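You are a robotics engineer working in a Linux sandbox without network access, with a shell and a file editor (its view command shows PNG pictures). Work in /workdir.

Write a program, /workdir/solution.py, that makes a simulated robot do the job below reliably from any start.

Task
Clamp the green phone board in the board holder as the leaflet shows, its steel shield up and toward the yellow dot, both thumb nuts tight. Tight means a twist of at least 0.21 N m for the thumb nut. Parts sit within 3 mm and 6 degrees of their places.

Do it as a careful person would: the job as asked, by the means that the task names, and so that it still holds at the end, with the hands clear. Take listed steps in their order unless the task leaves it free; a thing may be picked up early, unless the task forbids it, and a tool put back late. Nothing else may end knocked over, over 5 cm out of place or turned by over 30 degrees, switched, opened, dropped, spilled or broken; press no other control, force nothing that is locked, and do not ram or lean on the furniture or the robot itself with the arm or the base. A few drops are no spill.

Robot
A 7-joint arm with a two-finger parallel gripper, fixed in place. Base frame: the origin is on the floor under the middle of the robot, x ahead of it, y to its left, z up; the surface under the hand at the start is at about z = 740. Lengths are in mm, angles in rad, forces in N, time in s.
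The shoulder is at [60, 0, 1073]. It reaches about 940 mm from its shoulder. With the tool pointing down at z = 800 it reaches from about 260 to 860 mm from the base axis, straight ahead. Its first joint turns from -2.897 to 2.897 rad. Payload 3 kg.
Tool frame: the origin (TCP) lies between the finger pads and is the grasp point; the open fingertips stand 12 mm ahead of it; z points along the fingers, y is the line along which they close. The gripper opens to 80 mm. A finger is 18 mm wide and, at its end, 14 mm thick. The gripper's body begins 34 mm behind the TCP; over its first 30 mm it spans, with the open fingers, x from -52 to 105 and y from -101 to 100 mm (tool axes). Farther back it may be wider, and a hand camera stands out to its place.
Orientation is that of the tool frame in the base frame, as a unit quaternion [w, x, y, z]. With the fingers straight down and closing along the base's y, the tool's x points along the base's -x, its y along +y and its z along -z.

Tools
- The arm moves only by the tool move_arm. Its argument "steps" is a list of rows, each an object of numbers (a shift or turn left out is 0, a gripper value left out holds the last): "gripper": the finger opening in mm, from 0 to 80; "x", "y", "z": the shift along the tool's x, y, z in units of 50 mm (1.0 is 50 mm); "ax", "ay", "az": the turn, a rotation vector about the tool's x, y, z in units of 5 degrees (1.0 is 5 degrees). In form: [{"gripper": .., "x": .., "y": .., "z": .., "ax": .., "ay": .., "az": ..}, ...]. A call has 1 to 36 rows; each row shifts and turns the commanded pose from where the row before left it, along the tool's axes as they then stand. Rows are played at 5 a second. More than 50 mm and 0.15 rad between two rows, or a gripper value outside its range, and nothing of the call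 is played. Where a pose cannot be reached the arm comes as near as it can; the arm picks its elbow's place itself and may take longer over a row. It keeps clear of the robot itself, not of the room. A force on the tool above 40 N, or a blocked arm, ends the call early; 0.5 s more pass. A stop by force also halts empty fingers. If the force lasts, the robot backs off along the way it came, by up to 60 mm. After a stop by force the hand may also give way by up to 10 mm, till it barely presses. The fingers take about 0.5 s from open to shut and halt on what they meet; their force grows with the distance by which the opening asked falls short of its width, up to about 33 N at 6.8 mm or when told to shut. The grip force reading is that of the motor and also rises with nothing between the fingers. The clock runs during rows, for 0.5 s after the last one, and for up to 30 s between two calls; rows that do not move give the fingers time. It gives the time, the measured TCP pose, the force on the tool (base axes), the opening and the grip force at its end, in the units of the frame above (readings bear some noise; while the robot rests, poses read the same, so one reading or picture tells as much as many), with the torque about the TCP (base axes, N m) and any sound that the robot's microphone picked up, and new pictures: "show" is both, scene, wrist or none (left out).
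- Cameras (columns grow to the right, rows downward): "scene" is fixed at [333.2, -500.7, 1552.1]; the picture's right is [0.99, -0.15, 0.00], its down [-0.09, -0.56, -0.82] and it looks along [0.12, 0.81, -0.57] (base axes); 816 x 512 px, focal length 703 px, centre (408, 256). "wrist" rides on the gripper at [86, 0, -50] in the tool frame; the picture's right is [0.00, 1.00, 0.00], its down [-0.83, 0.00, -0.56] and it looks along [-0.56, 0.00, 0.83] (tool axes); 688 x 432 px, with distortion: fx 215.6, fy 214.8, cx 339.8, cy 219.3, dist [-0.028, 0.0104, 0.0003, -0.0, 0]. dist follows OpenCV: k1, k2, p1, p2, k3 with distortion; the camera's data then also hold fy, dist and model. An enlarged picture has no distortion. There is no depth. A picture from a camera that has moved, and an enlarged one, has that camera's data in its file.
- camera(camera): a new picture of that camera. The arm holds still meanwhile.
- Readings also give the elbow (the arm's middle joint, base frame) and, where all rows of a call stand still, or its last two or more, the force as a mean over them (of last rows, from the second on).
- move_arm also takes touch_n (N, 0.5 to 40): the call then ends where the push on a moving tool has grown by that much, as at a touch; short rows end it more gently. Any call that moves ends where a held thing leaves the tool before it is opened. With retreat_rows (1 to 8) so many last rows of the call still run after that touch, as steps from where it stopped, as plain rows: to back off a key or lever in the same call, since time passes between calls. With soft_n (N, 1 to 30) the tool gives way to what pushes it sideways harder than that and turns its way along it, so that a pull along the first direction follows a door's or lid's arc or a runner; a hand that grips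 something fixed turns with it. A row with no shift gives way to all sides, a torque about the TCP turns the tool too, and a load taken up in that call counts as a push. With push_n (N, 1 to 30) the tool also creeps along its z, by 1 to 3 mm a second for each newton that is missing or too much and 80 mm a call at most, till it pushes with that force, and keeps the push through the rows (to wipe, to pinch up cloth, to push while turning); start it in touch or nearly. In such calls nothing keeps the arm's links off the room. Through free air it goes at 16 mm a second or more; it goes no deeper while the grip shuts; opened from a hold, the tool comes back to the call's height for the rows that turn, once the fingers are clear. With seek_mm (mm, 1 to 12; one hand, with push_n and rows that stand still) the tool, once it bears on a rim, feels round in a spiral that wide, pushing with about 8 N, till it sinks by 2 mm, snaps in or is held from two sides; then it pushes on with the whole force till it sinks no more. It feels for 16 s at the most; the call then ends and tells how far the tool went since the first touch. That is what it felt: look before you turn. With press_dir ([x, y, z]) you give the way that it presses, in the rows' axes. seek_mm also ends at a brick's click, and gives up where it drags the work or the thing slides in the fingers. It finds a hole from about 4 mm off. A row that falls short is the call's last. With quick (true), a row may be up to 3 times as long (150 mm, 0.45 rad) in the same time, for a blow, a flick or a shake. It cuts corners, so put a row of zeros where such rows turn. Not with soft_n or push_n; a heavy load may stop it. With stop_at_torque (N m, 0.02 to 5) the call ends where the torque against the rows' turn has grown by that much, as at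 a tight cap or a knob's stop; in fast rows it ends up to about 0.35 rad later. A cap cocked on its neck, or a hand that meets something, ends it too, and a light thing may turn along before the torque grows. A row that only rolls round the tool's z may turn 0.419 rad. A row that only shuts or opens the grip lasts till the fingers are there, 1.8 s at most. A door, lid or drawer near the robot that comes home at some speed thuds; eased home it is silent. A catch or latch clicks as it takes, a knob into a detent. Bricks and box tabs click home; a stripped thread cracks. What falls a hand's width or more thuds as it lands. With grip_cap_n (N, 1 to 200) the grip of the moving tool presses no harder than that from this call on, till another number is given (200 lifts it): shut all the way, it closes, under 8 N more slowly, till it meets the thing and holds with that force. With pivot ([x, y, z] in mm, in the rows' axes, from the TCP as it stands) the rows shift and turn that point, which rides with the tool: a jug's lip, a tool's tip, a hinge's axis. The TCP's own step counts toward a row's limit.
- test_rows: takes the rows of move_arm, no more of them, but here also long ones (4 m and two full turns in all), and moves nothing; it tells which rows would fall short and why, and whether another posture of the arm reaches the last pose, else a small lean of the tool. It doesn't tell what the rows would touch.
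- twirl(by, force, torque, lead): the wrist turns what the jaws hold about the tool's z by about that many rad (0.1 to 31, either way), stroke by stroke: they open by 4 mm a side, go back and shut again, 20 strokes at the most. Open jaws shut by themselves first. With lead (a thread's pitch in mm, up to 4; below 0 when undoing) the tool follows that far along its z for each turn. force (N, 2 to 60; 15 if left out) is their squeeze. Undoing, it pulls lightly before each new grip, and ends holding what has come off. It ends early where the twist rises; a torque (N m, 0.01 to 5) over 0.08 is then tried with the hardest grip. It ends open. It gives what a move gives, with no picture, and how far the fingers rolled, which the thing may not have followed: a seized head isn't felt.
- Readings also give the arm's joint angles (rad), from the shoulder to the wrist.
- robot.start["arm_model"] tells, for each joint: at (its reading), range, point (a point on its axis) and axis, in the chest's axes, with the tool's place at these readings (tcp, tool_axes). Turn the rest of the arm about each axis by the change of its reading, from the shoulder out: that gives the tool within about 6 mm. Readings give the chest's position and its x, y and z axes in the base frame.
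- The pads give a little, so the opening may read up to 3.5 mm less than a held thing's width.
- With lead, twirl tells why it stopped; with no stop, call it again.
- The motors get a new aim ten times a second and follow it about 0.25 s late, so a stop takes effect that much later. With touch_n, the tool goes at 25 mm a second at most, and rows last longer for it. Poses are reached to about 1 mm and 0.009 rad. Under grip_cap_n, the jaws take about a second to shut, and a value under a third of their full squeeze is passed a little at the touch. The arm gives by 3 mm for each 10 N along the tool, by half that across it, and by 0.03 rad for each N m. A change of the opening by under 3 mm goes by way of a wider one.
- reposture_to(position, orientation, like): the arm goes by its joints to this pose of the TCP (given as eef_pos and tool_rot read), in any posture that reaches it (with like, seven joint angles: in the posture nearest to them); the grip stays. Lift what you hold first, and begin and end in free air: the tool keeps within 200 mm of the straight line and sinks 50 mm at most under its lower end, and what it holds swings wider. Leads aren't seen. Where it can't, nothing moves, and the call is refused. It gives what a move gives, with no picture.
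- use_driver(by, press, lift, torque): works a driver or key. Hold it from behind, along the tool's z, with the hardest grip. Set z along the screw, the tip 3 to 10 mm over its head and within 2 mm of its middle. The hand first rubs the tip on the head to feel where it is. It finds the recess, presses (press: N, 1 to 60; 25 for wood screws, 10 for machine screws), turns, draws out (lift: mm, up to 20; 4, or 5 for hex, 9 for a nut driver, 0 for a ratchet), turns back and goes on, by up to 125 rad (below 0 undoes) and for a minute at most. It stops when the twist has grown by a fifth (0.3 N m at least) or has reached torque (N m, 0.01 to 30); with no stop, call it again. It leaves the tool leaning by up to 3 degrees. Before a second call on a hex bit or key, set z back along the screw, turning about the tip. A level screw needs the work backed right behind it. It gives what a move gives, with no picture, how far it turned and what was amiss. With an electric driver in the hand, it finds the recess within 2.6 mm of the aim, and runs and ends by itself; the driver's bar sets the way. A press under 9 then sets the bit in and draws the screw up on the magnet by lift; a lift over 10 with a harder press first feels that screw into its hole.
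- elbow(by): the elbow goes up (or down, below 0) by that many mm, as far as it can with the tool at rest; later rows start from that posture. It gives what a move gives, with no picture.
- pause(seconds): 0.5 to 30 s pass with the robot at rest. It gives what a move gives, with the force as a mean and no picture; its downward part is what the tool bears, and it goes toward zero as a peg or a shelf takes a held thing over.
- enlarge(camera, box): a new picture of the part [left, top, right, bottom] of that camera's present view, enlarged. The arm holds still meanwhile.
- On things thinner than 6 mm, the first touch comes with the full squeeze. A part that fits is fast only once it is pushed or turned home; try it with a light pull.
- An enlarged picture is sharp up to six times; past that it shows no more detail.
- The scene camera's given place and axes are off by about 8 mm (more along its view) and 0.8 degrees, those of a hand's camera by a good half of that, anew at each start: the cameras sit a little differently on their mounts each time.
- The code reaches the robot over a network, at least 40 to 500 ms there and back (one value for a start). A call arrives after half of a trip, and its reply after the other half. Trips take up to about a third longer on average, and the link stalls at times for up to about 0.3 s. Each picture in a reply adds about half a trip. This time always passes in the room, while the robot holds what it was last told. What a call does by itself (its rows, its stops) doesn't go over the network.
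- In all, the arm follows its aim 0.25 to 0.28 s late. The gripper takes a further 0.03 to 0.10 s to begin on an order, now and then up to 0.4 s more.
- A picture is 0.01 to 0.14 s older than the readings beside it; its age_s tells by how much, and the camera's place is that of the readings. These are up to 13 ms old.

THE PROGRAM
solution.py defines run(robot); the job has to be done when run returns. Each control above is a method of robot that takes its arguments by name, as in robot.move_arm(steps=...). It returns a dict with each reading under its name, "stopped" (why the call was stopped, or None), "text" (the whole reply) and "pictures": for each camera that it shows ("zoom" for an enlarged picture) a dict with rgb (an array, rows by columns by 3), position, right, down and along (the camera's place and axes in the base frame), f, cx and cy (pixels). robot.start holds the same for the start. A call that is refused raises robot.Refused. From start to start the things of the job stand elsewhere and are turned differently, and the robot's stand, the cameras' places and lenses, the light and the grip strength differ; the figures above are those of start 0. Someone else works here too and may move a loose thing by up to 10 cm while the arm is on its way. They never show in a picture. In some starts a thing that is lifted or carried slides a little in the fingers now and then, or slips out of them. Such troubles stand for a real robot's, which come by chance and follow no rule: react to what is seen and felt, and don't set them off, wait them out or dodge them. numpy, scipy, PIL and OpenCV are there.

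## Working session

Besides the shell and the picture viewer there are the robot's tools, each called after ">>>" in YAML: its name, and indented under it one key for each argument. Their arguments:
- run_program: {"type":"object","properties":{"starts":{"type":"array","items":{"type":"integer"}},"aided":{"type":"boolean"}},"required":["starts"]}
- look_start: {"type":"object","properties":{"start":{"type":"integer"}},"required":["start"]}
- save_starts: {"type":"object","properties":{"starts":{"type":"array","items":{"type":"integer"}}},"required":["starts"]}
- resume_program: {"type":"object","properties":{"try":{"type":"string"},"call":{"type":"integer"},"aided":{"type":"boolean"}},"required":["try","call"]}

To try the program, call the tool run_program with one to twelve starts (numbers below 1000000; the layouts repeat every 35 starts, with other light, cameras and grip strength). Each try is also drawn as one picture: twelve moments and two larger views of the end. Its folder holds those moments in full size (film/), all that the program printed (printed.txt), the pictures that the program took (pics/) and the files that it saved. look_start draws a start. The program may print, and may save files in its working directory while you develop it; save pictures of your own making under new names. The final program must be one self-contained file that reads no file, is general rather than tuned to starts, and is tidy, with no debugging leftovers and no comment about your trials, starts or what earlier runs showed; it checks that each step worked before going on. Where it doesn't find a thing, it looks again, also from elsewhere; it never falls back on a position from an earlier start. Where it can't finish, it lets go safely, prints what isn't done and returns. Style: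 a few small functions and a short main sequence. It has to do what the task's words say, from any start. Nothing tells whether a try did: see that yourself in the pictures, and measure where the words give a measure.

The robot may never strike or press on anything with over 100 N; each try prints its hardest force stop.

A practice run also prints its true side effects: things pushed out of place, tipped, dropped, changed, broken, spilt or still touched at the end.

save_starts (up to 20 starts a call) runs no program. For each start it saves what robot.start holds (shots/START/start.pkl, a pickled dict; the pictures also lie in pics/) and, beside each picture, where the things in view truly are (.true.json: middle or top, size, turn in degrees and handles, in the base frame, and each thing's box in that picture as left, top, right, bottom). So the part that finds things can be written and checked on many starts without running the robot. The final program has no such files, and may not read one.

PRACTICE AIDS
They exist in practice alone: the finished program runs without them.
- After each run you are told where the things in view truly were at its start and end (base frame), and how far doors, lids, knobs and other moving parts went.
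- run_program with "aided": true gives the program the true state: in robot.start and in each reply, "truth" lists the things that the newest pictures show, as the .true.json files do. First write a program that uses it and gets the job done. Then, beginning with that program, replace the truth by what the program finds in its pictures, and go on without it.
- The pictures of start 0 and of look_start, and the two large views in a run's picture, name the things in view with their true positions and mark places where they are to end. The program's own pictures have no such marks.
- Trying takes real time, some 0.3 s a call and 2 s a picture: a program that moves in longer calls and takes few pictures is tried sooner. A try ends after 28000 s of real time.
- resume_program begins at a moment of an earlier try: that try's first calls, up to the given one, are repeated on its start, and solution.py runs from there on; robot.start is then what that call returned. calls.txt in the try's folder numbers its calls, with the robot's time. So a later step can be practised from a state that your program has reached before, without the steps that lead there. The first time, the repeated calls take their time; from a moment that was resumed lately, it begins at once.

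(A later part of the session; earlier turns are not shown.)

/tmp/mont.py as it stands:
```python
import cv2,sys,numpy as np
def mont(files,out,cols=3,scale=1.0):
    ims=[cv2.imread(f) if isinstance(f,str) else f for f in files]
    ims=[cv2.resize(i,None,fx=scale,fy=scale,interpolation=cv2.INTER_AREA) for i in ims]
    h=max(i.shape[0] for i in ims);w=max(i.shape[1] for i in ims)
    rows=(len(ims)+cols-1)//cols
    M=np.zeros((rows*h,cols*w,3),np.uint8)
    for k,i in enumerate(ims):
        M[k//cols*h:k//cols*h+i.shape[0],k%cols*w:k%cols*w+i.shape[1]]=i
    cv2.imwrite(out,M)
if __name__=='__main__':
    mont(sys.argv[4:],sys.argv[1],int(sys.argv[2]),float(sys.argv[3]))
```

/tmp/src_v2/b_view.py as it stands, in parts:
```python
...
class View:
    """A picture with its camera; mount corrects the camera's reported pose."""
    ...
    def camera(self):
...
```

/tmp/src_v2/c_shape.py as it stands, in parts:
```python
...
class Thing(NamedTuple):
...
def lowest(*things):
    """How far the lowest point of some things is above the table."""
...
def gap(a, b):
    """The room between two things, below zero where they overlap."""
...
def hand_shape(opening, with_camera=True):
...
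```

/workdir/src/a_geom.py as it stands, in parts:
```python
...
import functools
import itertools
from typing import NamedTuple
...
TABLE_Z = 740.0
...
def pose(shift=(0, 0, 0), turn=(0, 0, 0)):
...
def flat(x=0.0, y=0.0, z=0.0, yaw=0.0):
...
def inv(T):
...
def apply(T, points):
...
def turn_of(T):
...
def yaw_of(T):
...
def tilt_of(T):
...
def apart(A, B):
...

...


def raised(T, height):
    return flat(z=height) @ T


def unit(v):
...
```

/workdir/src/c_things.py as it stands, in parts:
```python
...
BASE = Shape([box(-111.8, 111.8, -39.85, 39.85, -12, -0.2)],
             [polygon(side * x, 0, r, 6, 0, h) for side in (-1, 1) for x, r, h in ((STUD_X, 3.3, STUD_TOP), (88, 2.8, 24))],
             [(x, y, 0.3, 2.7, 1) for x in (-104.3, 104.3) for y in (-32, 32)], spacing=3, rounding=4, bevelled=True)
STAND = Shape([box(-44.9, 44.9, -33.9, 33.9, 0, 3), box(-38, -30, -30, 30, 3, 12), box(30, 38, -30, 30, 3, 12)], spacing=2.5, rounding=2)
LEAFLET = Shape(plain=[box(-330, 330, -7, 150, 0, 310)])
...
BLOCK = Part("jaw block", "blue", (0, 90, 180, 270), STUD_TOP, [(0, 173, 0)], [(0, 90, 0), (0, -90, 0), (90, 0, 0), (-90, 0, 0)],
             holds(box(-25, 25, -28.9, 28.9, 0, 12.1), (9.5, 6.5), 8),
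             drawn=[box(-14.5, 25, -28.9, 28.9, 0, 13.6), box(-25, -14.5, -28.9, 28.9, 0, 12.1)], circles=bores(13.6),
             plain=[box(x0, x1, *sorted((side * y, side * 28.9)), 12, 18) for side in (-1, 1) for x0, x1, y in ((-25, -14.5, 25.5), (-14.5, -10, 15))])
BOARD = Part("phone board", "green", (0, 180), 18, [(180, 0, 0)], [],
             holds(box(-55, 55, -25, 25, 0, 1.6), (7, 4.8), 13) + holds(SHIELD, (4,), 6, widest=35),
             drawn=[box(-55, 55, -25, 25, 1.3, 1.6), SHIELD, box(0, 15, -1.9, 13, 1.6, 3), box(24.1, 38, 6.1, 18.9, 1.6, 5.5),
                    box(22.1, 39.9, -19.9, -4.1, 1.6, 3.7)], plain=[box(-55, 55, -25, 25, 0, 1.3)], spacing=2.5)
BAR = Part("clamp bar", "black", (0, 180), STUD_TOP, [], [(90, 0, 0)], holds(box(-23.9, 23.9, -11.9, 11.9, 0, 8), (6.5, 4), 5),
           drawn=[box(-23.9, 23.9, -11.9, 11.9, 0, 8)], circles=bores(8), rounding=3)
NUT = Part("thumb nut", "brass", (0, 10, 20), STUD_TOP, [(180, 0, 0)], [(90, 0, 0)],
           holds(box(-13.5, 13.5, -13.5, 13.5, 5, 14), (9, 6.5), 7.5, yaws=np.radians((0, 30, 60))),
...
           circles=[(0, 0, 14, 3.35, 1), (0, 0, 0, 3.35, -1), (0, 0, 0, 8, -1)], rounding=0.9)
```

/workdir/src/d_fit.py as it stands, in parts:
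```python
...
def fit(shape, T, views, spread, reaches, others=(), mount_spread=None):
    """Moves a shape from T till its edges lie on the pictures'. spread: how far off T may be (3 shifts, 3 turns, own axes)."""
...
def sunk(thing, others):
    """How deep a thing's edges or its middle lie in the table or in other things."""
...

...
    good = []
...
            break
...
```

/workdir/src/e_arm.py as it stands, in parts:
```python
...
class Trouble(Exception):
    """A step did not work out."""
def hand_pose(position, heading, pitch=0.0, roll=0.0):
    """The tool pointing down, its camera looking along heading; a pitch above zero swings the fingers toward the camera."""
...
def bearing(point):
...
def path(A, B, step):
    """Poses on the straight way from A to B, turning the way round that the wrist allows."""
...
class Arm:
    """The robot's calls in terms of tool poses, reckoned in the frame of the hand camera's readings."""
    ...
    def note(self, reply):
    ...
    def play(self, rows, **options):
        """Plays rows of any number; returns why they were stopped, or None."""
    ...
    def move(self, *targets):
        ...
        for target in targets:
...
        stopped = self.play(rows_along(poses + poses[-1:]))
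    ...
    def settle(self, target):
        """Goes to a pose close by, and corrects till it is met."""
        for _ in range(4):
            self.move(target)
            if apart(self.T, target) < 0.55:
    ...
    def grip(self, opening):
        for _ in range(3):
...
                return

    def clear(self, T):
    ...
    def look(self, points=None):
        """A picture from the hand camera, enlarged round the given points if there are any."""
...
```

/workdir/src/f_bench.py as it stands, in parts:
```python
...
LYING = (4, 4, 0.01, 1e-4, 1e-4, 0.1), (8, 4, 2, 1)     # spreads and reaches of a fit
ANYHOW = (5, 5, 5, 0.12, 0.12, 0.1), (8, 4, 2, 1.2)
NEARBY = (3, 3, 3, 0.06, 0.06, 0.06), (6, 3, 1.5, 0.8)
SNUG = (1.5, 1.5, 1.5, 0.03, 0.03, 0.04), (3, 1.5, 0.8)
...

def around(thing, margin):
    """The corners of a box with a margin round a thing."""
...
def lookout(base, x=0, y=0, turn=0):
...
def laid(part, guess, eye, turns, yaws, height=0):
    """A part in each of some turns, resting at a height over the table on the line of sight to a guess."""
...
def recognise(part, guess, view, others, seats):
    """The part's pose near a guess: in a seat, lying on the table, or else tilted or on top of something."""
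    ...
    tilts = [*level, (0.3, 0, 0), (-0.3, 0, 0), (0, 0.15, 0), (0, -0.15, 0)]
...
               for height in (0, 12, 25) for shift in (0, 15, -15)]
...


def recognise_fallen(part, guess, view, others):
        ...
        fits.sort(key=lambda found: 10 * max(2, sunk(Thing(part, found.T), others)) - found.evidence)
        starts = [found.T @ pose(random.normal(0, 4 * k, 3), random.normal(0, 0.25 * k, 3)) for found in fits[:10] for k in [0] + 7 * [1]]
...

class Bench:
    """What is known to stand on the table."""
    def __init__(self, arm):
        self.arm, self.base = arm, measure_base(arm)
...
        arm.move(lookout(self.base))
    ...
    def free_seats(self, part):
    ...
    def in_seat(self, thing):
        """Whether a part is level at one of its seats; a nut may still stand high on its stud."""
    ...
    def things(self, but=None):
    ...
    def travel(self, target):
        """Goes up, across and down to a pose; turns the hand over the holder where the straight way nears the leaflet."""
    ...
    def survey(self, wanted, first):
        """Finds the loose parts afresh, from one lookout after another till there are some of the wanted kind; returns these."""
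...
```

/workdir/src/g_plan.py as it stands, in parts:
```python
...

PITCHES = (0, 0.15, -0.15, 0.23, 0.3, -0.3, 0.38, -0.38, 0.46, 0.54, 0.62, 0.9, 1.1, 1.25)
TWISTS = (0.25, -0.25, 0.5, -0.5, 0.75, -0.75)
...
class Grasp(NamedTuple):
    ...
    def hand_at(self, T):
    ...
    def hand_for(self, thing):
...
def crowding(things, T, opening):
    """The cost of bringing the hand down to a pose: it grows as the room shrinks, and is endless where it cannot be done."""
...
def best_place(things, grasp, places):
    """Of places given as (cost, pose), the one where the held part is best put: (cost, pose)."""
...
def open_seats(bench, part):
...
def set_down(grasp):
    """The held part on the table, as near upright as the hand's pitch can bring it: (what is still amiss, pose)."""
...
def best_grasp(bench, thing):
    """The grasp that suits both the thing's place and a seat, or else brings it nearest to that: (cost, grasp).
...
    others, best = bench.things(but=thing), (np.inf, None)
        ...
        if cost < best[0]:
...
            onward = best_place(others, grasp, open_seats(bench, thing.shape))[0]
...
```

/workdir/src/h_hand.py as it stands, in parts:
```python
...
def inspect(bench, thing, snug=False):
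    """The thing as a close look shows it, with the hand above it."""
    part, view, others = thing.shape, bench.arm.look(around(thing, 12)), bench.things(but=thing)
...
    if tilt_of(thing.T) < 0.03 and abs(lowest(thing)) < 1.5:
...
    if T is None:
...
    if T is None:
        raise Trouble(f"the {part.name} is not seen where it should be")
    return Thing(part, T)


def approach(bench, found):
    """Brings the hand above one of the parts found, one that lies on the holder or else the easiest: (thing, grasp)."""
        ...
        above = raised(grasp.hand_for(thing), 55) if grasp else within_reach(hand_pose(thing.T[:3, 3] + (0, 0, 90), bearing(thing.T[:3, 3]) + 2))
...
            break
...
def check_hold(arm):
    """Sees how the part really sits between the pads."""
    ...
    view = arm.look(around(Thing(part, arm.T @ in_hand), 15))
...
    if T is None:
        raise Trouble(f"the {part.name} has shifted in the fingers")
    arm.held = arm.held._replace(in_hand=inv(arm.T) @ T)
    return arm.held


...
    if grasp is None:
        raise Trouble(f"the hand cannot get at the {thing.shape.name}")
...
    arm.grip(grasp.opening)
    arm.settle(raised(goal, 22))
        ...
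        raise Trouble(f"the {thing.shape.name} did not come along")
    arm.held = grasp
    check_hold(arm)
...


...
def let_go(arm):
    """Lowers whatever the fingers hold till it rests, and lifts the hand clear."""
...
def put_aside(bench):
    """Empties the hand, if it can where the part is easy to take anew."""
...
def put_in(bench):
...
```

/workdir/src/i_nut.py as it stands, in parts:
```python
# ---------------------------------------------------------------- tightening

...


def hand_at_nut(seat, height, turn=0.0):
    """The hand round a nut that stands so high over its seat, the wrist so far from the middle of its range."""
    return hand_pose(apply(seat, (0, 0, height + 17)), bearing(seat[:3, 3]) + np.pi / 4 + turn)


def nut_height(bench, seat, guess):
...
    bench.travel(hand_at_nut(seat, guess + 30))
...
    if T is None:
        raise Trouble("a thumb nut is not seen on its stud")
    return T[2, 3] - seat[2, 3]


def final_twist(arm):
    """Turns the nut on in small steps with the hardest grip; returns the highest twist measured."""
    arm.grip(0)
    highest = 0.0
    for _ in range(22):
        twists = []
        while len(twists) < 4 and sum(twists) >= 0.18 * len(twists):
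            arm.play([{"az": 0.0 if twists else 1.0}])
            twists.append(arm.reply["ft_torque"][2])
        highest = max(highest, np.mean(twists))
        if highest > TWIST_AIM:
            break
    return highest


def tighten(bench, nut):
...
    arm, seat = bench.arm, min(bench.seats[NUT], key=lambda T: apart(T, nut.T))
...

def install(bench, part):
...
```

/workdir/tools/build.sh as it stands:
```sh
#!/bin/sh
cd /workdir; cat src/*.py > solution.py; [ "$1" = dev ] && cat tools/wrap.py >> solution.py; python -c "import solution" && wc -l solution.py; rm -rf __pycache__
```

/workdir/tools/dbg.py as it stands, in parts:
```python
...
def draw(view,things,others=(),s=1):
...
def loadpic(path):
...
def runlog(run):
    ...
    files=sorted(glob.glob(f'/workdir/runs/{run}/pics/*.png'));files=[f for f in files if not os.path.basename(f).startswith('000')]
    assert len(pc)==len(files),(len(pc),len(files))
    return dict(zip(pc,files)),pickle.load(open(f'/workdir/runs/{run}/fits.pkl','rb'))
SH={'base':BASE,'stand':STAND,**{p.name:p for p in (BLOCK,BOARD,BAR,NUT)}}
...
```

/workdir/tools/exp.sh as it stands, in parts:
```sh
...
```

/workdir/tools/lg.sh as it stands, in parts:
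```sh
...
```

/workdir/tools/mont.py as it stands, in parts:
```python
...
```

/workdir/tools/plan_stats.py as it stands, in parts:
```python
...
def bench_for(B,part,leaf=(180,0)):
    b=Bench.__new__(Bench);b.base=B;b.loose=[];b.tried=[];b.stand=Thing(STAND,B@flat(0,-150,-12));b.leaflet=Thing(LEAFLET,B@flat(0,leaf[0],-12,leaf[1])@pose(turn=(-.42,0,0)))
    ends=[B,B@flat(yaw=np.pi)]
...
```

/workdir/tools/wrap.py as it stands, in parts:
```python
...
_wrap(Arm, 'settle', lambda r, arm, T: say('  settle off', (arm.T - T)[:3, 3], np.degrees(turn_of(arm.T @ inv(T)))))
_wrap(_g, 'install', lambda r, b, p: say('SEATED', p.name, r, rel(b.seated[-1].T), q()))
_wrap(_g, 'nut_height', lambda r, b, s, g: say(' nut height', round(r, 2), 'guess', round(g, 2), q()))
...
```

```bash
cd /workdir && grep -n "polygon(0, 0, 8\|44.9" src/c_things.py | cut -c1-120 && python - <<'E'
def sub(p,*pairs):
    s=open(p).read()
    for a,b in pairs:
        assert s.count(a)==1,(p,a,s.count(a))
        s=s.replace(a,b)
    open(p,'w').write(s)
s=open('src/d_fit.py').read()
s=s[:s.index('def best_fit(')]+'''def best_fit(shape, stages, view, others, axes=np.eye(4)):
    """Fits stage by stage, each (starts, spread along the axes, reaches), till a fit leaves no doubt.
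    Returns the best convincing pose, or None; one that hangs in the air counts for less."""
    good = []
    for starts, spread, reaches in stages:
        for T in starts:
            found = fit(shape, T, [view], np.sqrt(np.reshape(spread, (2, 3)) ** 2 @ (inv(axes) @ T)[:3, :3] ** 2).ravel(), reaches, others)
            match, depth = min(found.outline, found.circles), sunk(Thing(shape, found.T), others)
            if match > 0.58 and found.evidence > 20 and depth < 3.5:
                good.append((found.evidence * (1 if depth > -3.5 else 0.75), match, found.T))
        if any(match > 0.68 for _, match, _ in good):
            break
    return max(good, key=lambda option: option[0])[2] if good else None


'''
open('src/d_fit.py','w').write(s)
sub('src/e_arm.py',
("poses += path(poses[-1], target, 40)[1:] + [target]","poses += path(poses[-1], target, 20 if self.held else 40)[1:] + [target]"),
('''        self.play([{"gripper": float(opening)}, {"z": 0.0}])
''','''        for _ in range(3):
            if not self.play([{"gripper": float(opening)}, {"z": 0.0}]):
                return
'''))
sub('src/f_bench.py',
('''    stages = [([T for T in seats if apart(T, guess) < 35], SNUG)]
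    stages += [(laid(part, guess, eye, level, part.lookalikes), LYING)] * (part is not BOARD)
    stages += [(laid(part, guess @ flat(shift), eye, tilts, part.lookalikes, height), ANYHOW)
               for height in (0, 12, 25) for shift in (0, 15, -15)]
    poses = (best_fit(part, starts, view, *search, others) for starts, search in stages)
    return next((T for T in poses if T is not None), None)
''','''    seats = [T @ flat(z=height, yaw=height / 17) for T in seats for height in ((0, 3, 6) if part is NUT else (0,))]
    stages = [([T for T in seats if apart(T, guess) < 45], *SNUG)]
    stages += [(laid(part, guess, eye, level, part.lookalikes), *LYING)] * (part is not BOARD)
    stages += [(laid(part, guess @ flat(shift), eye, tilts, part.lookalikes, height), *ANYHOW)
               for height in (0, 12, 25) for shift in (0, 15, -15)]
    return best_fit(part, stages, view, others)
'''),
('''    for _ in range(3):
        fits = [fit(part''','''    for _ in range(4):
        fits = [fit(part'''),
('''random.normal(0, 3 * k, 3), random.normal(0, 0.15 * k, 3)) for found in fits[:6] for k in [0] + 9 * [1]]
    return best_fit(part, starts, view, *ANYHOW, others)''','''random.normal(0, 4 * k, 3), random.normal(0, 0.25 * k, 3)) for found in fits[:10] for k in [0] + 7 * [1]]
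    return best_fit(part, [(starts, *ANYHOW)], view, others)'''),
("self.seated, self.loose, self.stand, self.top = [], [], None, None","self.seated, self.loose, self.tried, self.stand, self.top = [], [], [], None, None"))
sub('src/g_plan.py',
("PITCHES = (0, 0.15, -0.15, 0.23, 0.3, -0.3, 0.38, 0.46,","PITCHES = (0, 0.15, -0.15, 0.23, 0.3, -0.3, 0.38, -0.38, 0.46,"),
('''            cost += crowding(others, grasp.hand_for(thing), grasp.opening)
        if cost < best[0] and gap(Thing(hand_shape(grasp.opening), grasp.hand_for(thing)), thing) > -1.6:''',
'''            hand = Thing(hand_shape(grasp.opening), grasp.hand_for(thing))
            cost += crowding(others, hand.T, grasp.opening) + 15 * sum(alike(hand.T, T, 5) for T in bench.tried)
        if cost < best[0] and gap(hand, thing) > -1.6:'''),
('''or else brings it nearest to that: (cost, grasp)."""''','''or else brings it nearest to that: (cost, grasp).
    One that has been tried in vain costs more."""'''))
sub('src/a_geom.py',
('''def raised(T, height):''','''def alike(A, B, within):
    return apart(A, B) < within and np.linalg.norm(turn_of(inv(A) @ B)) < 0.2


def raised(T, height):'''))
sub('src/c_things.py',("(9, 6.5), 10, yaws=np.radians((0, 30, 60)))","(9, 6.5), 7.5, yaws=np.radians((0, 30, 60)))"))
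sub('src/h_hand.py',
('''    stages = [([T for T in bench.free_seats(part) if apart(T, thing.T) < 6] + [thing.T] * snug, SNUG)]
    if tilt_of(thing.T) < 0.03 and abs(lowest(thing)) < 1.5:
        stages.append(([flat(*thing.T[:2, 3], TABLE_Z, yaw_of(thing.T))], LYING))
    for starts, search in stages + [([thing.T], NEARBY)]:
        T = best_fit(part, starts, view, *search, others)
        if T is not None:
            return Thing(part, T)
    raise Trouble(f"the {part.name} is not seen where it should be")
''','''    stages = [([T for T in bench.free_seats(part) if apart(T, thing.T) < 6] + [thing.T] * snug, *SNUG)]
    if tilt_of(thing.T) < 0.03 and abs(lowest(thing)) < 1.5:
        stages.append(([flat(*thing.T[:2, 3], TABLE_Z, yaw_of(thing.T))], *LYING))
    T = best_fit(part, stages + [([thing.T], *NEARBY)], view, others)
    if T is None:
        T = recognise(part, flat(*apply(thing.T, part.middle), yaw_of(thing.T)), view, others, [])
    if T is None:
        raise Trouble(f"the {part.name} is not seen where it should be")
    return Thing(part, T)
'''),
("if apart(arm.T, above) < 15 and np.linalg.norm(turn_of(inv(arm.T) @ above)) < 0.2:","if alike(arm.T, above, 15):"),
('''    for shifts, leans in (((0,), (0,)), ((-7, 0, 7), (-0.2, 0, 0.2))):
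        starts = [arm.T @ pose((x, 0, z), (0, lean, 0)) @ in_hand for x in shifts for z in shifts for lean in leans]
        T = best_fit(part, starts, view, (4, 1, 4, 0.05, 0.1, 0.05), NEARBY[1], [], arm.T)
        if T is not None:
            arm.held = arm.held._replace(in_hand=inv(arm.T) @ T)
            return arm.held
    raise Trouble(f"the {part.name} has shifted in the fingers")
''','''    slid = [arm.T @ pose((x, 0, z), (0, lean, 0)) @ in_hand for x in (-7, 0, 7) for z in (-7, 0, 7) for lean in (-0.2, 0, 0.2)]
    T = best_fit(part, [(starts, *HELD) for starts in ([arm.T @ in_hand], slid)], view, [], arm.T)
    if T is None:
        raise Trouble(f"the {part.name} has shifted in the fingers")
    arm.held = arm.held._replace(in_hand=inv(arm.T) @ T)
    return arm.held
'''),
('''def pick(arm, thing, grasp):
    if grasp is None:
        raise Trouble(f"the hand cannot get at the {thing.shape.name}")
    goal = grasp.hand_for(thing)
''','''def pick(bench, thing, grasp):
    if grasp is None:
        raise Trouble(f"the hand cannot get at the {thing.shape.name}")
    arm, goal = bench.arm, grasp.hand_for(thing)
    bench.tried.append(goal)
'''),
('''    arm.held = grasp
    check_hold(arm)
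''','''    arm.held = grasp
    check_hold(arm)
    bench.tried.pop()
'''))
sub('src/f_bench.py',("SNUG = (1.5, 1.5, 1.5, 0.03, 0.03, 0.04), (3, 1.5, 0.8)\n","SNUG = (1.5, 1.5, 1.5, 0.03, 0.03, 0.04), (3, 1.5, 0.8)\nHELD = (4, 1, 4, 0.05, 0.1, 0.05), (6, 3, 1.5, 0.8)\n"))
s=open('src/h_hand.py').read()
s=s[:s.index('def install(')]
open('src/h_hand.py','w').write(s)
open('src/i_nut.py','w').write('''# ---------------------------------------------------------------- tightening

TWIST_AIM, TWIST_LEAST = 0.30, 0.22     # N m; both above the 0.21 asked for


def hand_at_nut(seat, height, turn=0.0):
    """The hand round a nut that stands so high over its seat, the wrist so far from the middle of its range."""
    return hand_pose(apply(seat, (0, 0, height + 17)), bearing(seat[:3, 3]) + np.pi / 4 + turn)


def nut_height(bench, seat, guess):
    """Lifts the open hand off a nut and sees how high this still stands over its seat."""
    bench.arm.grip(42)
    bench.travel(hand_at_nut(seat, guess + 30))
    view = bench.arm.look(around(Thing(NUT, raised(seat, guess)), 12))
    stages = [([seat @ flat(z=height, yaw=turn) for turn in NUT.lookalikes], *ON_STUD) for height in (guess, 0, 6)]
    T = best_fit(NUT, stages, view, [Thing(BASE, bench.base)])
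    if T is None:
        raise Trouble("a thumb nut is not seen on its stud")
    return T[2, 3] - seat[2, 3]


def final_twist(arm):
    """Turns the nut on in small steps with the hardest grip; returns the highest twist measured."""
    arm.grip(0)
    highest = 0.0
    for _ in range(22):
        twists = []
        while len(twists) < 4 and sum(twists) >= 0.18 * len(twists):
            arm.play([{"az": 0.0 if twists else 1.0}])
            twists.append(arm.reply["ft_torque"][2])
        highest = max(highest, np.mean(twists))
        if highest > TWIST_AIM:
            break
    return highest


def tighten(bench, nut):
    """Runs a nut down its stud and twists it; tells whether it is then down and tight."""
    arm, seat = bench.arm, min(bench.seats[NUT], key=lambda T: apart(T, nut.T))
    height, snug = nut_height(bench, seat, nut.T[2, 3] - seat[2, 3]), False
    for _ in range(12):
        arm.settle(hand_at_nut(seat, height, 0.9 * snug))
        if snug:
            snug, twist = False, final_twist(arm)
        else:
            stopped = arm.note(arm.robot.twirl(by=14, force=15, torque=0.2, lead=1))
            height = max(0, height - arm.reply["fingers rolled"] / (2 * np.pi))
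            snug, twist = bool(stopped) or height == 0, 0
        height = nut_height(bench, seat, height)
        if twist > TWIST_LEAST and height < 1.5:
            return True
    return False


# ---------------------------------------------------------------- the job

def install(bench, part):
    """Puts one more part of a kind into the holder, starting over where a step goes wrong; tells whether it is fast."""
    for attempt in range(12):
        try:
            put_aside(bench)
            found = bench.survey(part, attempt // 2)
            if not found:
                break
            thing, grasp = approach(bench, found)
            if not bench.in_seat(thing):
                pick(bench, thing, grasp)
                thing = put_in(bench)
            if bench.in_seat(thing):
                fast = part is not NUT or tighten(bench, thing)
                bench.seated.append(thing)
                return fast
        except Trouble as trouble:
            print("Starting over:", trouble)
    raise Trouble(f"a {part.name} is not in its place")


def check_board(bench):
    """A last look, from above: the board has to be where it was put."""
    board = next(thing for thing in bench.seated if thing.shape is BOARD)
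    bench.travel(hand_pose(apply(board.T, (0, 0, 80)), yaw_of(bench.base) + np.pi / 2))
    if not bench.in_seat(inspect(bench, board, snug=True)):
        raise Trouble("the phone board has left its place")


def run(robot):
    arm = Arm(robot)
    try:
        bench = Bench(arm)
        fast = [install(bench, part) for part in (BLOCK, BLOCK, BOARD, BAR, BAR, NUT, NUT)]
        check_board(bench)
        bench.travel(lookout(bench.base))
        if not all(fast):
            raise Trouble("a thumb nut is not tight")
    except (Trouble, robot.Refused) as trouble:
        print("Not done:", trouble)
        with contextlib.suppress(Trouble, robot.Refused):
            let_go(arm)
''')
sub('src/f_bench.py',("HELD = (4, 1,","ON_STUD = (0.3, 0.3, 3, 0.01, 0.01, 0.1), (5, 2.5, 1.2, 0.8)\nHELD = (4, 1,"))
sub('src/a_geom.py',("import functools\n","import contextlib\nimport functools\n"))
sub('tools/wrap.py',("say('SEATED', p.name, rel(r.T), q())","say('SEATED', p.name, r, rel(b.seated[-1].T), q())"))
sub('tools/plan_stats.py',("b.loose=[];","b.loose=[];b.tried=[];"))
E
tools/build.sh dev
cat > tools/flip0.py <<'E'
exec(open('/workdir/tools/plan_stats.py').read().split("def one(k)")[0])
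def one(c):
    k,name=c;part=SH[name];rng=np.random.default_rng(k);B=L[k%20][0];b=bench_for(B,part)
    T=B@flat(rng.uniform(-200,200),rng.uniform(-120,-75) if k%2 else rng.uniform(75,110),0,rng.uniform(0,6.28))@pose(turn=part.flips[0]);T=raised(T,-lowest(Thing(part,T)))
    out=f"{name} {p6(inv(B)@T)[[0,1,3]].round()}"
    for step in range(3):
        th=Thing(part,T);t0=time.time();c,g=best_grasp(b,th)
        if g is None: out+=' none';break
        amiss,R=set_down(g)
        out+=f" | cost {c:.0f} tilt {np.degrees(tilt_of(T)):.0f} handtilt {180-np.degrees(tilt_of(g.hand_at(T))):.0f} -> {np.degrees(tilt_of(R)):.0f} air {lowest(Thing(part,R)):.1f} {time.time()-t0:.1f}s"
        if best_place(b.things(),g,open_seats(b,part))[0]<np.inf: out+=' SEAT';break
        t=tilt_of(R);want=0 if t<0.6 else np.pi/2 if t<1.95 else np.pi
        ax=unit(np.cross(R[:3,2],[0,0,1]));R=pose(turn=ax*(t-want))@R
        T=B@flat(-130,-120,0,rng.uniform(0,6.28))@pose(turn=turn_of(R));T=raised(T,-lowest(Thing(part,T)))
    return out
if __name__=='__main__':
    with Pool(2) as P:print(*P.map(one,[(k,n) for n in sys.argv[1:] for k in range(8)]),sep='\n')
E
OMP_NUM_THREADS=1 OPENBLAS_NUM_THREADS=1 python tools/flip0.py "thumb nut" "jaw block" "phone board"
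```

```text
41:STAND = Shape([box(-44.9, 44.9, -33.9, 33.9, 0, 3), box(-38, -30, -30, 30, 3, 12), box(30, 38, -30, 30, 3, 12)], spac
57:           drawn=[polygon(0, 0, 14, 12, 5, 13.9)], plain=[polygon(0, 0, 8, 12, 0, 5)],
1127 solution.py
thumb nut [55. 84. 15.] | cost 304 tilt 180 handtilt 17 -> 108 air 0.0 5.7s | cost 24 tilt 90 handtilt 34 -> 21 air 0.0 1.5s SEAT
thumb nut [  5. -77.  52.] | cost 292 tilt 180 handtilt 22 -> 104 air 0.0 8.9s | cost 112 tilt 90 handtilt 63 -> 10 air 0.4 1.4s | cost 0 tilt 0 handtilt 0 -> 0 air 0.0 0.3s SEAT
thumb nut [-95.  85. -67.] | cost 354 tilt 180 handtilt 22 -> 135 air 0.0 1.0s | cost 290 tilt 180 handtilt 22 -> 104 air 0.0 11.9s | cost 26 tilt 90 handtilt 52 -> 16 air 0.0 1.6s SEAT
thumb nut [-166. -109.  -72.] | cost 290 tilt 180 handtilt 22 -> 104 air 0.0 11.3s | cost 17 tilt 90 handtilt 34 -> 21 air 0.0 1.5s SEAT
thumb nut [177.  93.  -9.] | cost 290 tilt 180 handtilt 22 -> 104 air 0.0 5.6s | cost 17 tilt 90 handtilt 34 -> 21 air 0.0 1.7s SEAT
thumb nut [ 122.  -84. -175.] | cost 290 tilt 180 handtilt 22 -> 104 air 0.0 11.5s | cost 8 tilt 90 handtilt 17 -> 21 air 0.4 0.4s SEAT
thumb nut [ 15.  87. 133.] | cost 291 tilt 180 handtilt 22 -> 104 air 0.0 2.2s | cost 7 tilt 90 handtilt 17 -> 21 air 0.4 0.2s SEAT
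thumb nut [ 50. -80. -81.] | cost 290 tilt 180 handtilt 22 -> 104 air 0.0 8.4s | cost 8 tilt 90 handtilt 17 -> 21 air 0.4 0.3s SEAT
jaw block [  55.   84. -165.] | cost 281 tilt 173 handtilt 7 -> 100 air 0.0 3.6s | cost 104 tilt 90 handtilt 22 -> 17 air 0.0 0.5s | cost 2 tilt 0 handtilt 0 -> 0 air 0.0 0.2s SEAT
jaw block [   5.  -77. -128.] | cost 261 tilt 173 handtilt 23 -> 81 air 0.0 3.3s | cost 106 tilt 90 handtilt 63 -> 10 air 0.0 0.4s | cost 2 tilt 0 handtilt 0 -> 0 air 0.0 0.2s SEAT
jaw block [-95.  85. 113.] none
jaw block [-166. -109.  108.] | cost 243 tilt 173 handtilt 23 -> 78 air 0.0 9.7s | cost 104 tilt 90 handtilt 22 -> 17 air 0.0 1.3s | cost 2 tilt 0 handtilt 0 -> 0 air 0.0 0.4s SEAT
jaw block [177.  93. 171.] | cost 243 tilt 173 handtilt 23 -> 78 air -0.0 3.1s | cost 104 tilt 90 handtilt 22 -> 17 air 0.0 0.9s | cost 2 tilt 0 handtilt 0 -> 0 air 0.0 0.4s SEAT
jaw block [122. -84.   5.] | cost 243 tilt 173 handtilt 23 -> 78 air -0.0 9.1s | cost 104 tilt 90 handtilt 22 -> 17 air 0.0 0.8s | cost 2 tilt 0 handtilt 0 -> 0 air 0.0 0.2s SEAT
jaw block [ 15.  87. -47.] none
jaw block [ 50. -80.  99.] | cost 259 tilt 173 handtilt 15 -> 87 air 0.0 3.8s | cost 104 tilt 90 handtilt 22 -> 17 air 0.0 0.6s | cost 2 tilt 0 handtilt 0 -> 0 air 0.0 0.2s SEAT
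phone board [55. 84. 15.] none
phone board [  5. -77.  52.] | cost 247 tilt 180 handtilt 22 -> 78 air 0.0 2.4s | cost 104 tilt 90 handtilt 63 -> 7 air 0.0 0.4s | cost 67 tilt 0 handtilt 0 -> 0 air 0.0 1.2s
phone board [-95.  85. -67.] none
phone board [-166. -109.  -72.] | cost 237 tilt 180 handtilt 22 -> 78 air 0.0 8.0s | cost 99 tilt 90 handtilt 22 -> 14 air 0.0 0.7s | cost 67 tilt 0 handtilt 0 -> 0 air 0.0 0.7s
phone board [177.  93.  -9.] | cost 255 tilt 180 handtilt 22 -> 78 air 0.0 2.9s | cost 100 tilt 90 handtilt 22 -> 14 air 0.0 0.7s | cost 67 tilt 0 handtilt 0 -> 0 air 0.0 0.8s
phone board [ 122.  -84. -175.] | cost 244 tilt 180 handtilt 22 -> 78 air 0.0 5.8s | cost 99 tilt 90 handtilt 22 -> 14 air 0.0 0.5s | cost 67 tilt 0 handtilt 0 -> 0 air 0.0 1.4s
phone board [ 15.  87. 133.] none
phone board [ 50. -80. -81.] | cost 237 tilt 180 handtilt 22 -> 78 air 0.0 4.8s | cost 99 tilt 90 handtilt 22 -> 14 air 0.0 0.4s | cost 67 tilt 0 handtilt 0 -> 0 air 0.0 2.2s
```

```bash
cd /workdir && cat > tools/mkres.py <<'E'
# mkres.py RUN CALL "python body using bench, arm"  -> tools/e_res.py
exec(open('/workdir/tools/dbg.py').read())
import re
run,call,body=sys.argv[1],int(sys.argv[2]),sys.argv[3]
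txt=open(f'/workdir/runs/{run}/log.txt').read()
num=lambda s:[float(x) for x in s.split()]
m=re.search(r'base \[(.*?)\] mount \[(.*?)\] leaflet \[(.*?)\]',txt)
seated=[(n,num(v)) for c,n,v in re.findall(r'\[ *(\d+) .*SEATED ([a-z ]+?) (?:True |False )?\[(.*?)\]',txt) if int(c)<=call]
board=[num(v) for n,v in re.findall(r'SEATED ([a-z ]+?) (?:True |False )?\[(.*?)\]',txt) if n=='phone board']
open('/workdir/tools/e_res.py','w').write(f'''
def P6(v): return pose(v[:3], Rotation.from_euler('ZYX', v[3:], degrees=True).as_rotvec())
def main(robot):
    robot.start['pictures'] = robot.camera(camera="wrist")['pictures']
    arm = Arm(robot); arm.mount = P6({num(m[2])}); arm.look()
    b = bench = Bench.__new__(Bench); _S['bench'] = b
    b.arm, b.base = arm, P6({num(m[1])})
    b.leaflet = Thing(LEAFLET, b.base @ P6({num(m[3])})); b.stand = Thing(STAND, b.base @ flat(0, -150, -12))
    b.loose, b.tried, b.top = [], [], None
    ends = [b.base @ flat(yaw=turn) for turn in (0, np.pi)]
    b.seats = {{BLOCK: [end @ flat(70) for end in ends], BOARD: [ends[{int(abs(board[0][3])>90) if board else 0}] @ flat(z=12.1)],
               BAR: [end @ flat(70, 0, 13.7) for end in ends], NUT: [end @ flat(72, 0, 21.7) for end in ends]}}
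    b.seated = [Thing({{p.name: p for p in b.seats}}[n], b.base @ P6(v)) for n, v in {seated}]
'''+''.join('    '+l+'\n' for l in body.split('\n'))+'''
_run = main
''')
E
python tools/mkres.py 014_start18 348 "install(bench, NUT)" && tools/exp.sh tools/e_res.py && sed -n 345,349p runs/014_start18/calls.txt
```

```text
345 754.7 s move_arm
346 756.1 s move_arm
347 761.1 s move_arm
348 762.8 s move_arm
349 763.1 s camera
```

>>> resume_program:
  try: "014_start18"
  call: 348

```text
start 18: the program ran to its end; ended at 1083 s after 94 calls; force stops 1, the hardest at 40 N; side effects: none; picture: runs/016_start18/film.png
truly, at the start (base frame, mm): jaw block middle [458.0, 491.0, 749.0], turned 53.0 degrees; clamp bar middle [555.0, 575.0, 744.0], turned 133.0 degrees; jaw block middle [709.0, 386.0, 749.0], turned 158.0 degrees; clamp bar middle [554.0, 398.0, 744.0], turned -15.0 degrees; green phone board middle [418.0, 363.0, 752.0], turned -48.0 degrees; thumb nut middle [389.0, 608.0, 747.0], turned -180.0 degrees; thumb nut middle [289.0, 509.0, 747.0], turned 4.0 degrees
truly, at the end (base frame, mm): jaw block middle [573.0, 473.0, 761.0], turned -45.0 degrees; clamp bar middle [474.0, 572.0, 770.0], turned 134.0 degrees; jaw block middle [474.0, 573.0, 761.0], turned 135.0 degrees; clamp bar middle [573.0, 474.0, 770.0], turned -45.0 degrees; green phone board middle [523.0, 523.0, 767.0], turned -45.0 degrees; thumb nut middle [574.0, 472.0, 780.0], turned 139.0 degrees; thumb nut middle [472.0, 574.0, 780.0], turned 81.0 degrees; board holder leaflet middle [774.0, 646.0, 873.0], turned -47.0 degrees
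Starting over: the thumb nut has to be taken anew
[ 16  810.1]  ASIDE [-90.49   0.11 105.11]
[ 17  810.1]   STOPPED move_arm stopped in row 21: the held thing left the tool; the commanded pose is now the measured one
Starting over: the arm did not get to its pose (stopped in row 21: the held thing left the tool; the commanded pose is now the measured one)
[ 91 1078.4] TWIST 0.35 ff 38.8
[ 94 1082.1] cpu 31
```

```bash
cd /workdir && tools/lg.sh 016_start18 0 60 220
```

```text
[ 7 768.8] survey thumb nut [('b nut', -137, -134, 2, 43, 0, -180)] stand [ -0 -150 -12 -0.]
[ 7 768.8] grasp thumb nut 289.9 (([ 0 , 6 , -0.68, 90 , -21.77, 0 ]), 39)
[ 9 793.6] inspect [-137.5 -133.79 2.12 42.3 -0.07 178.92] moved [ 0.14 -0.85 -0.22 1.12 0.07 -1.08] q=0.74/0.95
[ 9 793.6] grasp thumb nut 289.6 (([ 0 , 6 , -0.48, 90 , -21.77, 0 ]), 39)
[ 12 804.3] settle off [ 0.46 0.18 -0.19] [-0.06 0.31 -0.02]
[ 13 806.4] feel 4 off [-0.44 -0.12 0.51] F [0.5, 0.1, 0.3] [-0.01, 0.0, -0.03] None
[ 15 810.1] feel 14 off [ 0.4 0.3 -0.2] F [-0.1, 0.0, -0.3] [0.01, 0.03, 0.0] None
[ 16 810.1] hold [ 0.13 5.19 -0.38 89.79 -20.46 0.54] change [-1.6 0.31 -0.82 -0.09 -0.21 1.15] q=0.79/0.91 w 26.8
Starting over: the thumb nut has to be taken anew
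[ 16 810.1] ASIDE [-90.49 0.11 105.11]
[ 17 810.1] STOPPED move_arm stopped in row 21: the held thing left the tool; the commanded pose is now the measured one
[ 17 815.8] LET GO q=0.79/0.91 [-138.47 -134.7 27.55 42.32 0.11 -179.98] 0.0 28.6 [ -97.86 -172.99 71.93 21.89 -35.57 -179.5 ]
Starting over: the arm did not get to its pose (stopped in row 21: the held thing left the tool; the commanded pose is now the measured one)
[ 18 817.2] LET GO q=0.79/0.91 [-138.47 -134.7 27.55 42.32 0.11 -179.98] 0.0 28.4 [ -97.29 -172.85 71.83 21.89 -35.57 -179.5 ]
[ 23 825.2] survey thumb nut [('b nut', -53, -165, -12, 47)] stand [ -0 -150 -12 -0.]
[ 23 825.2] grasp thumb nut 6.2 (([ 0., -0., 17., -30., 0., 180.]), 39)
[ 25 834.2] inspect [ -54.18 -164.75 -12.61 45.98 -0.89 0.35] moved [-0.24 0.75 -0.61 -1 -0.89 0.35] q=0.76/0.66
[ 25 834.2] grasp thumb nut 6.2 (([ -0., -0., 17., -30., 0., 180.]), 39)
[ 30 842.3] settle off [ 0.17 0.15 -0.56] [-0.09 0.1 0 ]
[ 31 844.5] feel 4 off [0.37 0.35 0.04] F [0.3, -0.9, -0.8] [0.02, 0.01, -0.03] None
[ 33 848.3] feel 14 off [-0.6 -0.3 0.5] F [0.2, -0.3, 0.1] [0.04, -0.02, 0.0] None
[ 34 848.3] hold [ -2.87 2.23 13.78 -30.55 2.98 -179.44] change [ 3.67 -2.28 3.27 0.6 -2.49 -1.82] q=0.68/0.58 w 26.2
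[ 36 853.6] hold [ -0.37 0.54 15.78 -30.55 -0.27 179.82] change [-3.16 2.31 -2.01 0.03 2.42 2.28] q=0.76/0.97 w 26.2
[ 37 855.7] settle off [-0.05 0.44 0.26] [-0.02 -0.15 -0.21]
[ 38 857.7] feel 5 off [-0.45 0.14 7.86] F [0.1, 0.0, 0.1] [0.03, 0.0, -0.3] touch 5
[ 41 861.0] inspect [-71.92 -0.1 28 0.94 -0.4 -0.15] moved [ 0.51 0.08 -0.07 1.63 -0.41 -0.34] q=0.81/0.98
[ 44 865.1] nut height 5.84 guess 6.3 q=0.81/0.96
[ 45 867.1] settle off [-0.3 -0.01 -0.3 ] [ 0.22 0.26 -0.05]
[ 46 867.1] twirl 13.998 6 None
[ 49 925.4] nut height 4.08 guess 3.62 q=0.80/0.96
[ 50 927.4] settle off [ 0.02 0.33 -0.18] [ 0.03 -0.32 0.36]
[ 51 927.4] twirl 13.998 6 None
[ 54 985.0] nut height 1.62 guess 1.85 q=0.82/0.77
[ 55 987.0] settle off [ 0.34 -0.42 -0.1 ] [-0.17 0.15 0.36]
[ 56 987.0] twirl 9.826 6 the twist at the wrist rose to the torque asked for
[ 59 1040.3] nut height 0.15 guess 0.06 q=0.83/0.78
```

View /workdir/runs/016_start18/film.png

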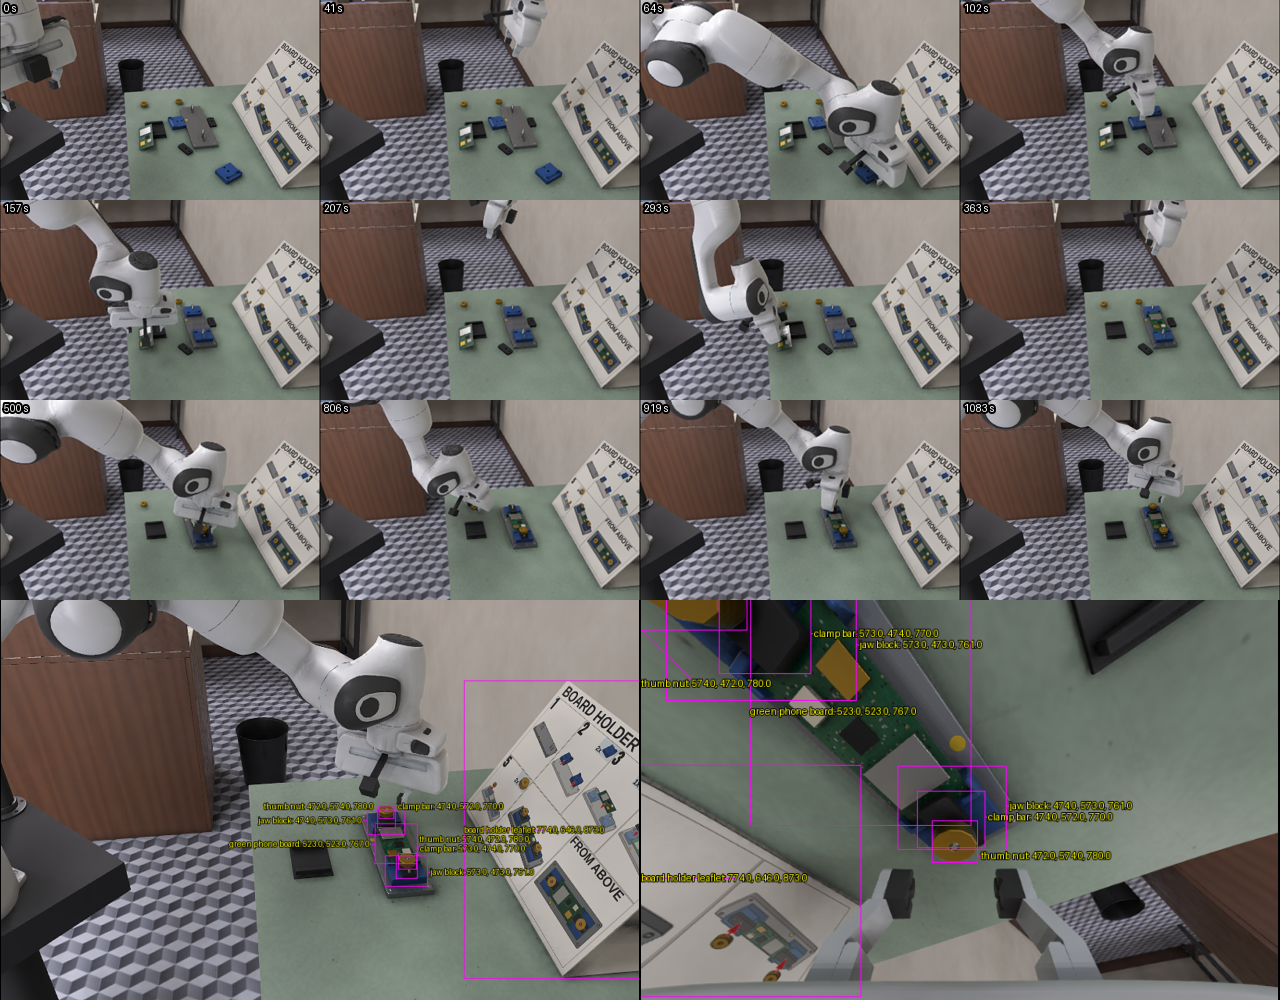

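```bash
cd /workdir && head -5 runs/016_start18/calls.txt; ls runs/016_start18/pics | head -30 | tr '\n' ' '; python - <<'E'
s=open('tools/dbg.py').read()
s=s.replace('''    assert len(pc)==len(files),(len(pc),len(files))
    return dict(zip(pc,files)),''','''    pc=[int(os.path.basename(f)[:3]) for f in files]
    return dict(zip(pc,files)),''')
open('tools/dbg.py','w').write(s)
E
cat > tools/t2.py <<'E'
exec(open('/workdir/tools/dbg.py').read())
run=sys.argv[1];files,log=runlog(run);print(list(files)[:20])
off=int(sys.argv[2]);ims=[]
for c in map(int,sys.argv[3:]):
    es=[e for e in log if e['call']==c]
    print(c,len(es),[np.round(e['r'][1:4],2).tolist() for e in es[:1]+sorted(es,key=lambda e:-e['r'][3])[:3]])
    e=max(es,key=lambda e:e['r'][3]);v=View(loadpic(files[c+off]),e['r'][-1],e['opening'])
    ims.append(draw(v,[(SH[e['name']],e['r'][0])]))
while len(ims)%2: ims.append(ims[0]*0)
cv2.imwrite('/tmp/n.png',np.vstack([np.hstack(ims[k:k+2]) for k in range(0,len(ims),2)]))
E
OMP_NUM_THREADS=1 python tools/t2.py 016_start18 0 16 25 34 36
```

```text
1 0.2 s camera
2 5.8 s move_arm
3 6.2 s camera
4 7.4 s enlarge
5 10.7 s move_arm
396_wrist.json 396_wrist.png 397_wrist.json 397_wrist.png 402_wrist.json 402_wrist.png 403_zoom.json 403_zoom.png 405_zoom.json 405_zoom.png 413_zoom.json 413_zoom.png 419_wrist.json 419_wrist.png 420_zoom.json 420_zoom.png 422_zoom.json 422_zoom.png 431_zoom.json 431_zoom.png 434_zoom.json 434_zoom.png 439_zoom.json 439_zoom.png 442_zoom.json 442_zoom.png 448_zoom.json 448_zoom.png 454_zoom.json 454_zoom.png [396, 397, 402, 403, 405, 413, 419, 420, 422, 431, 434, 439, 442, 448, 454, 460, 495]
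16 1 [[0.79, 0.91, 59.67], [0.79, 0.91, 59.67]]Traceback (most recent call last):
  File "/workdir/tools/t2.py", line 7, in <module>
    e=max(es,key=lambda e:e['r'][3]);v=View(loadpic(files[c+off]),e['r'][-1],e['opening'])
                                                    ~~~~~^^^^^^^
KeyError: 16
```

```bash
cd /workdir && python - <<'E'
s=open('tools/dbg.py').read()
s=s.replace('''    pc=[int(os.path.basename(f)[:3]) for f in files]
''','''    if len(pc)>len(files): pc=pc[-len(files):];pc=[c-pc[0]+1 for c in pc]
''')
open('tools/dbg.py','w').write(s)
E
OMP_NUM_THREADS=1 python tools/t2.py 016_start18 0 16 25 34 36
```

```text
[1, 2, 6, 7, 9, 16, 22, 23, 25, 34, 36, 41, 44, 49, 54, 59, 94]
16 1 [[0.79, 0.91, 59.67], [0.79, 0.91, 59.67]]
25 2 [[0.71, 0.68, 38.53], [0.76, 0.66, 43.4], [0.71, 0.68, 38.53]]
34 28 [[0.74, 0.57, 34.55], [0.74, 0.57, 34.77], [0.74, 0.57, 34.76], [0.74, 0.56, 34.76]]
36 1 [[0.76, 0.97, 48.57], [0.76, 0.97, 48.57]]
```

View /tmp/n.png

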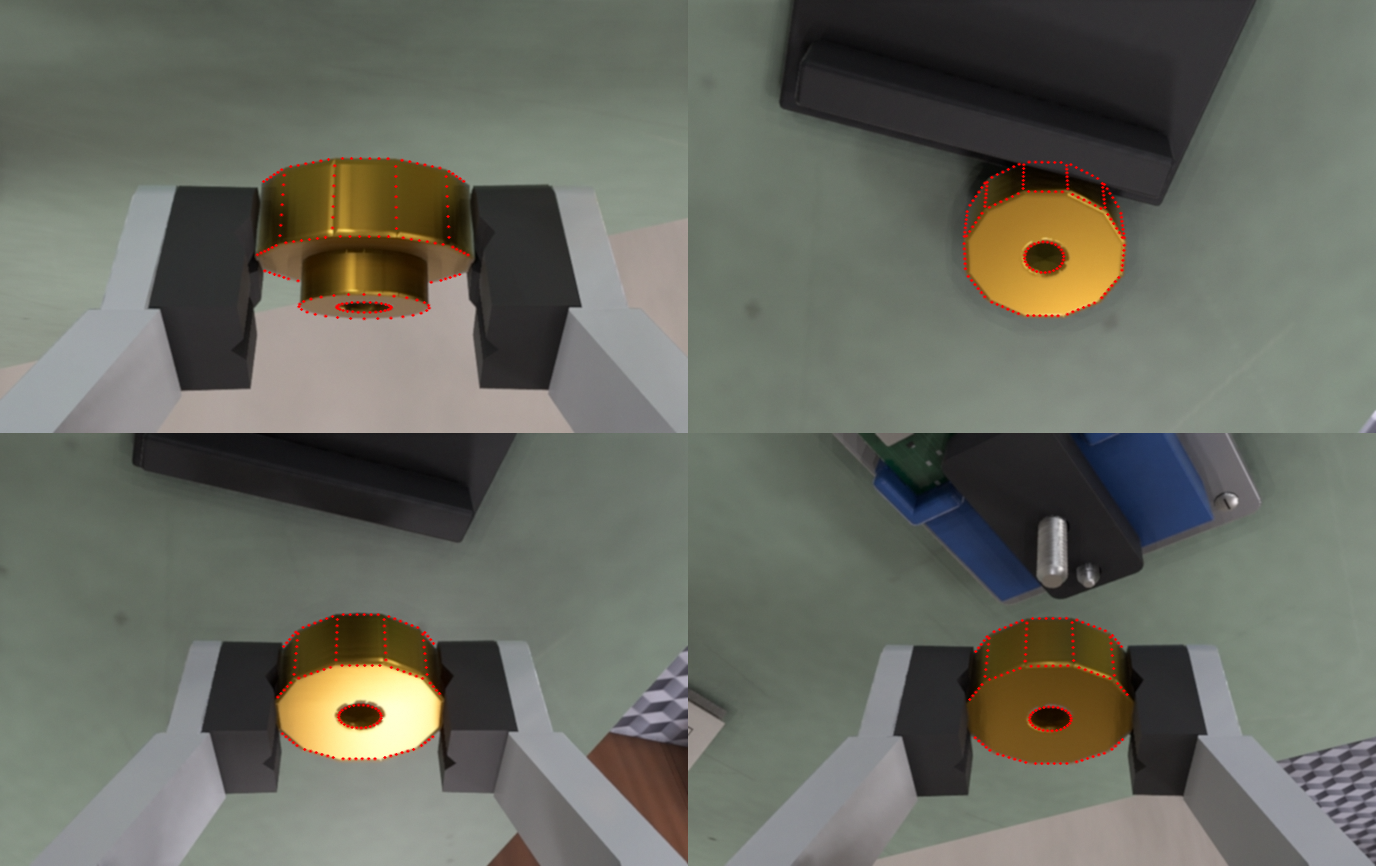

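```bash
cd /workdir && cat > tools/t3.py <<'E'
exec(open('/workdir/tools/dbg.py').read())
from collections import defaultdict
H=defaultdict(list);lone=[]
for r in sorted(glob.glob('/workdir/runs/014_*')):
    run=os.path.basename(r);files,log=runlog(run)
    by=defaultdict(list)
    for e in log:
        if e['name'] not in('base','stand'): by[e['call']].append(e)
    for c,es in by.items():
        ok=[e for e in es if min(e['r'][1:3])>.58 and e['r'][3]>20]
        part=SH[es[0]['name']]
        if not ok:
            m=[e for e in es if e['r'][1]>.58 and e['r'][2]>.4 and e['r'][3]>20]
            if m: lone.append((run,c,part.name,np.round(max(m,key=lambda e:e['r'][3])['r'][1:4],2).tolist()))
            continue
        b=max(ok,key=lambda e:e['r'][3])
        H[part.name,'best'].append(b['r'][1:3])
        for e in es:
            d=inv(b['r'][0])@e['r'][0]
            far=np.linalg.norm(d[:3,3])>5 or tilt_of(d)>0.5 or (part is not NUT and abs(yaw_of(d))>0.5)
            if far and e['r'][1]>.58 and e['r'][3]>20: H[part.name,'false'].append(e['r'][1:3])
for k,v in sorted(H.items()):
    v=np.array(v);print(k,len(v),'outline',np.percentile(v[:,0],[0,2,10,50,90,100]),'circles',np.percentile(v[:,1],[0,2,10,50,90,98,100]))
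print(*lone,sep='\n')
E
OMP_NUM_THREADS=1 python tools/t3.py
```

```text
('clamp bar', 'best') 264 outline [0.7  0.74 0.8  0.89 0.94 0.98] circles [0.81 0.83 0.91 0.98 0.99 0.99 0.99]
('clamp bar', 'false') 149 outline [0.64 0.69 0.77 0.88 0.91 0.96] circles [0.03 0.05 0.05 0.08 0.14 0.51 0.53]
('jaw block', 'best') 147 outline [0.63 0.72 0.75 0.8  0.89 0.95] circles [0.69 0.71 0.76 0.97 0.99 0.99 0.99]
('jaw block', 'false') 57 outline [0.58 0.58 0.59 0.64 0.69 0.71] circles [0.06 0.09 0.14 0.2  0.67 0.73 0.82]
('phone board', 'best') 127 outline [0.65 0.75 0.78 0.86 0.91 0.93] circles [0.6  0.7  0.73 0.81 0.86 0.88 0.88]
('phone board', 'false') 208 outline [0.58 0.58 0.59 0.63 0.93 0.98] circles [0.53 0.53 0.54 0.58 0.88 0.92 0.93]
('thumb nut', 'best') 415 outline [0.61 0.63 0.7  0.77 0.84 0.9 ] circles [0.59 0.67 0.75 0.96 0.98 0.99 0.99]
('thumb nut', 'false') 459 outline [0.59 0.62 0.67 0.71 0.8  0.88] circles [0.11 0.12 0.16 0.25 0.5  0.66 0.78]
('014_start18', 357, 'thumb nut', [0.73, 0.51, 47.04])
('014_start18', 365, 'thumb nut', [0.72, 0.51, 45.47])
('014_start18', 387, 'thumb nut', [0.8, 0.48, 52.48])
('014_start18', 399, 'thumb nut', [0.81, 0.48, 53.3])
('014_start19', 162, 'clamp bar', [0.82, 0.5, 24.8])
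('014_start19', 182, 'clamp bar', [0.82, 0.49, 24.67])
```

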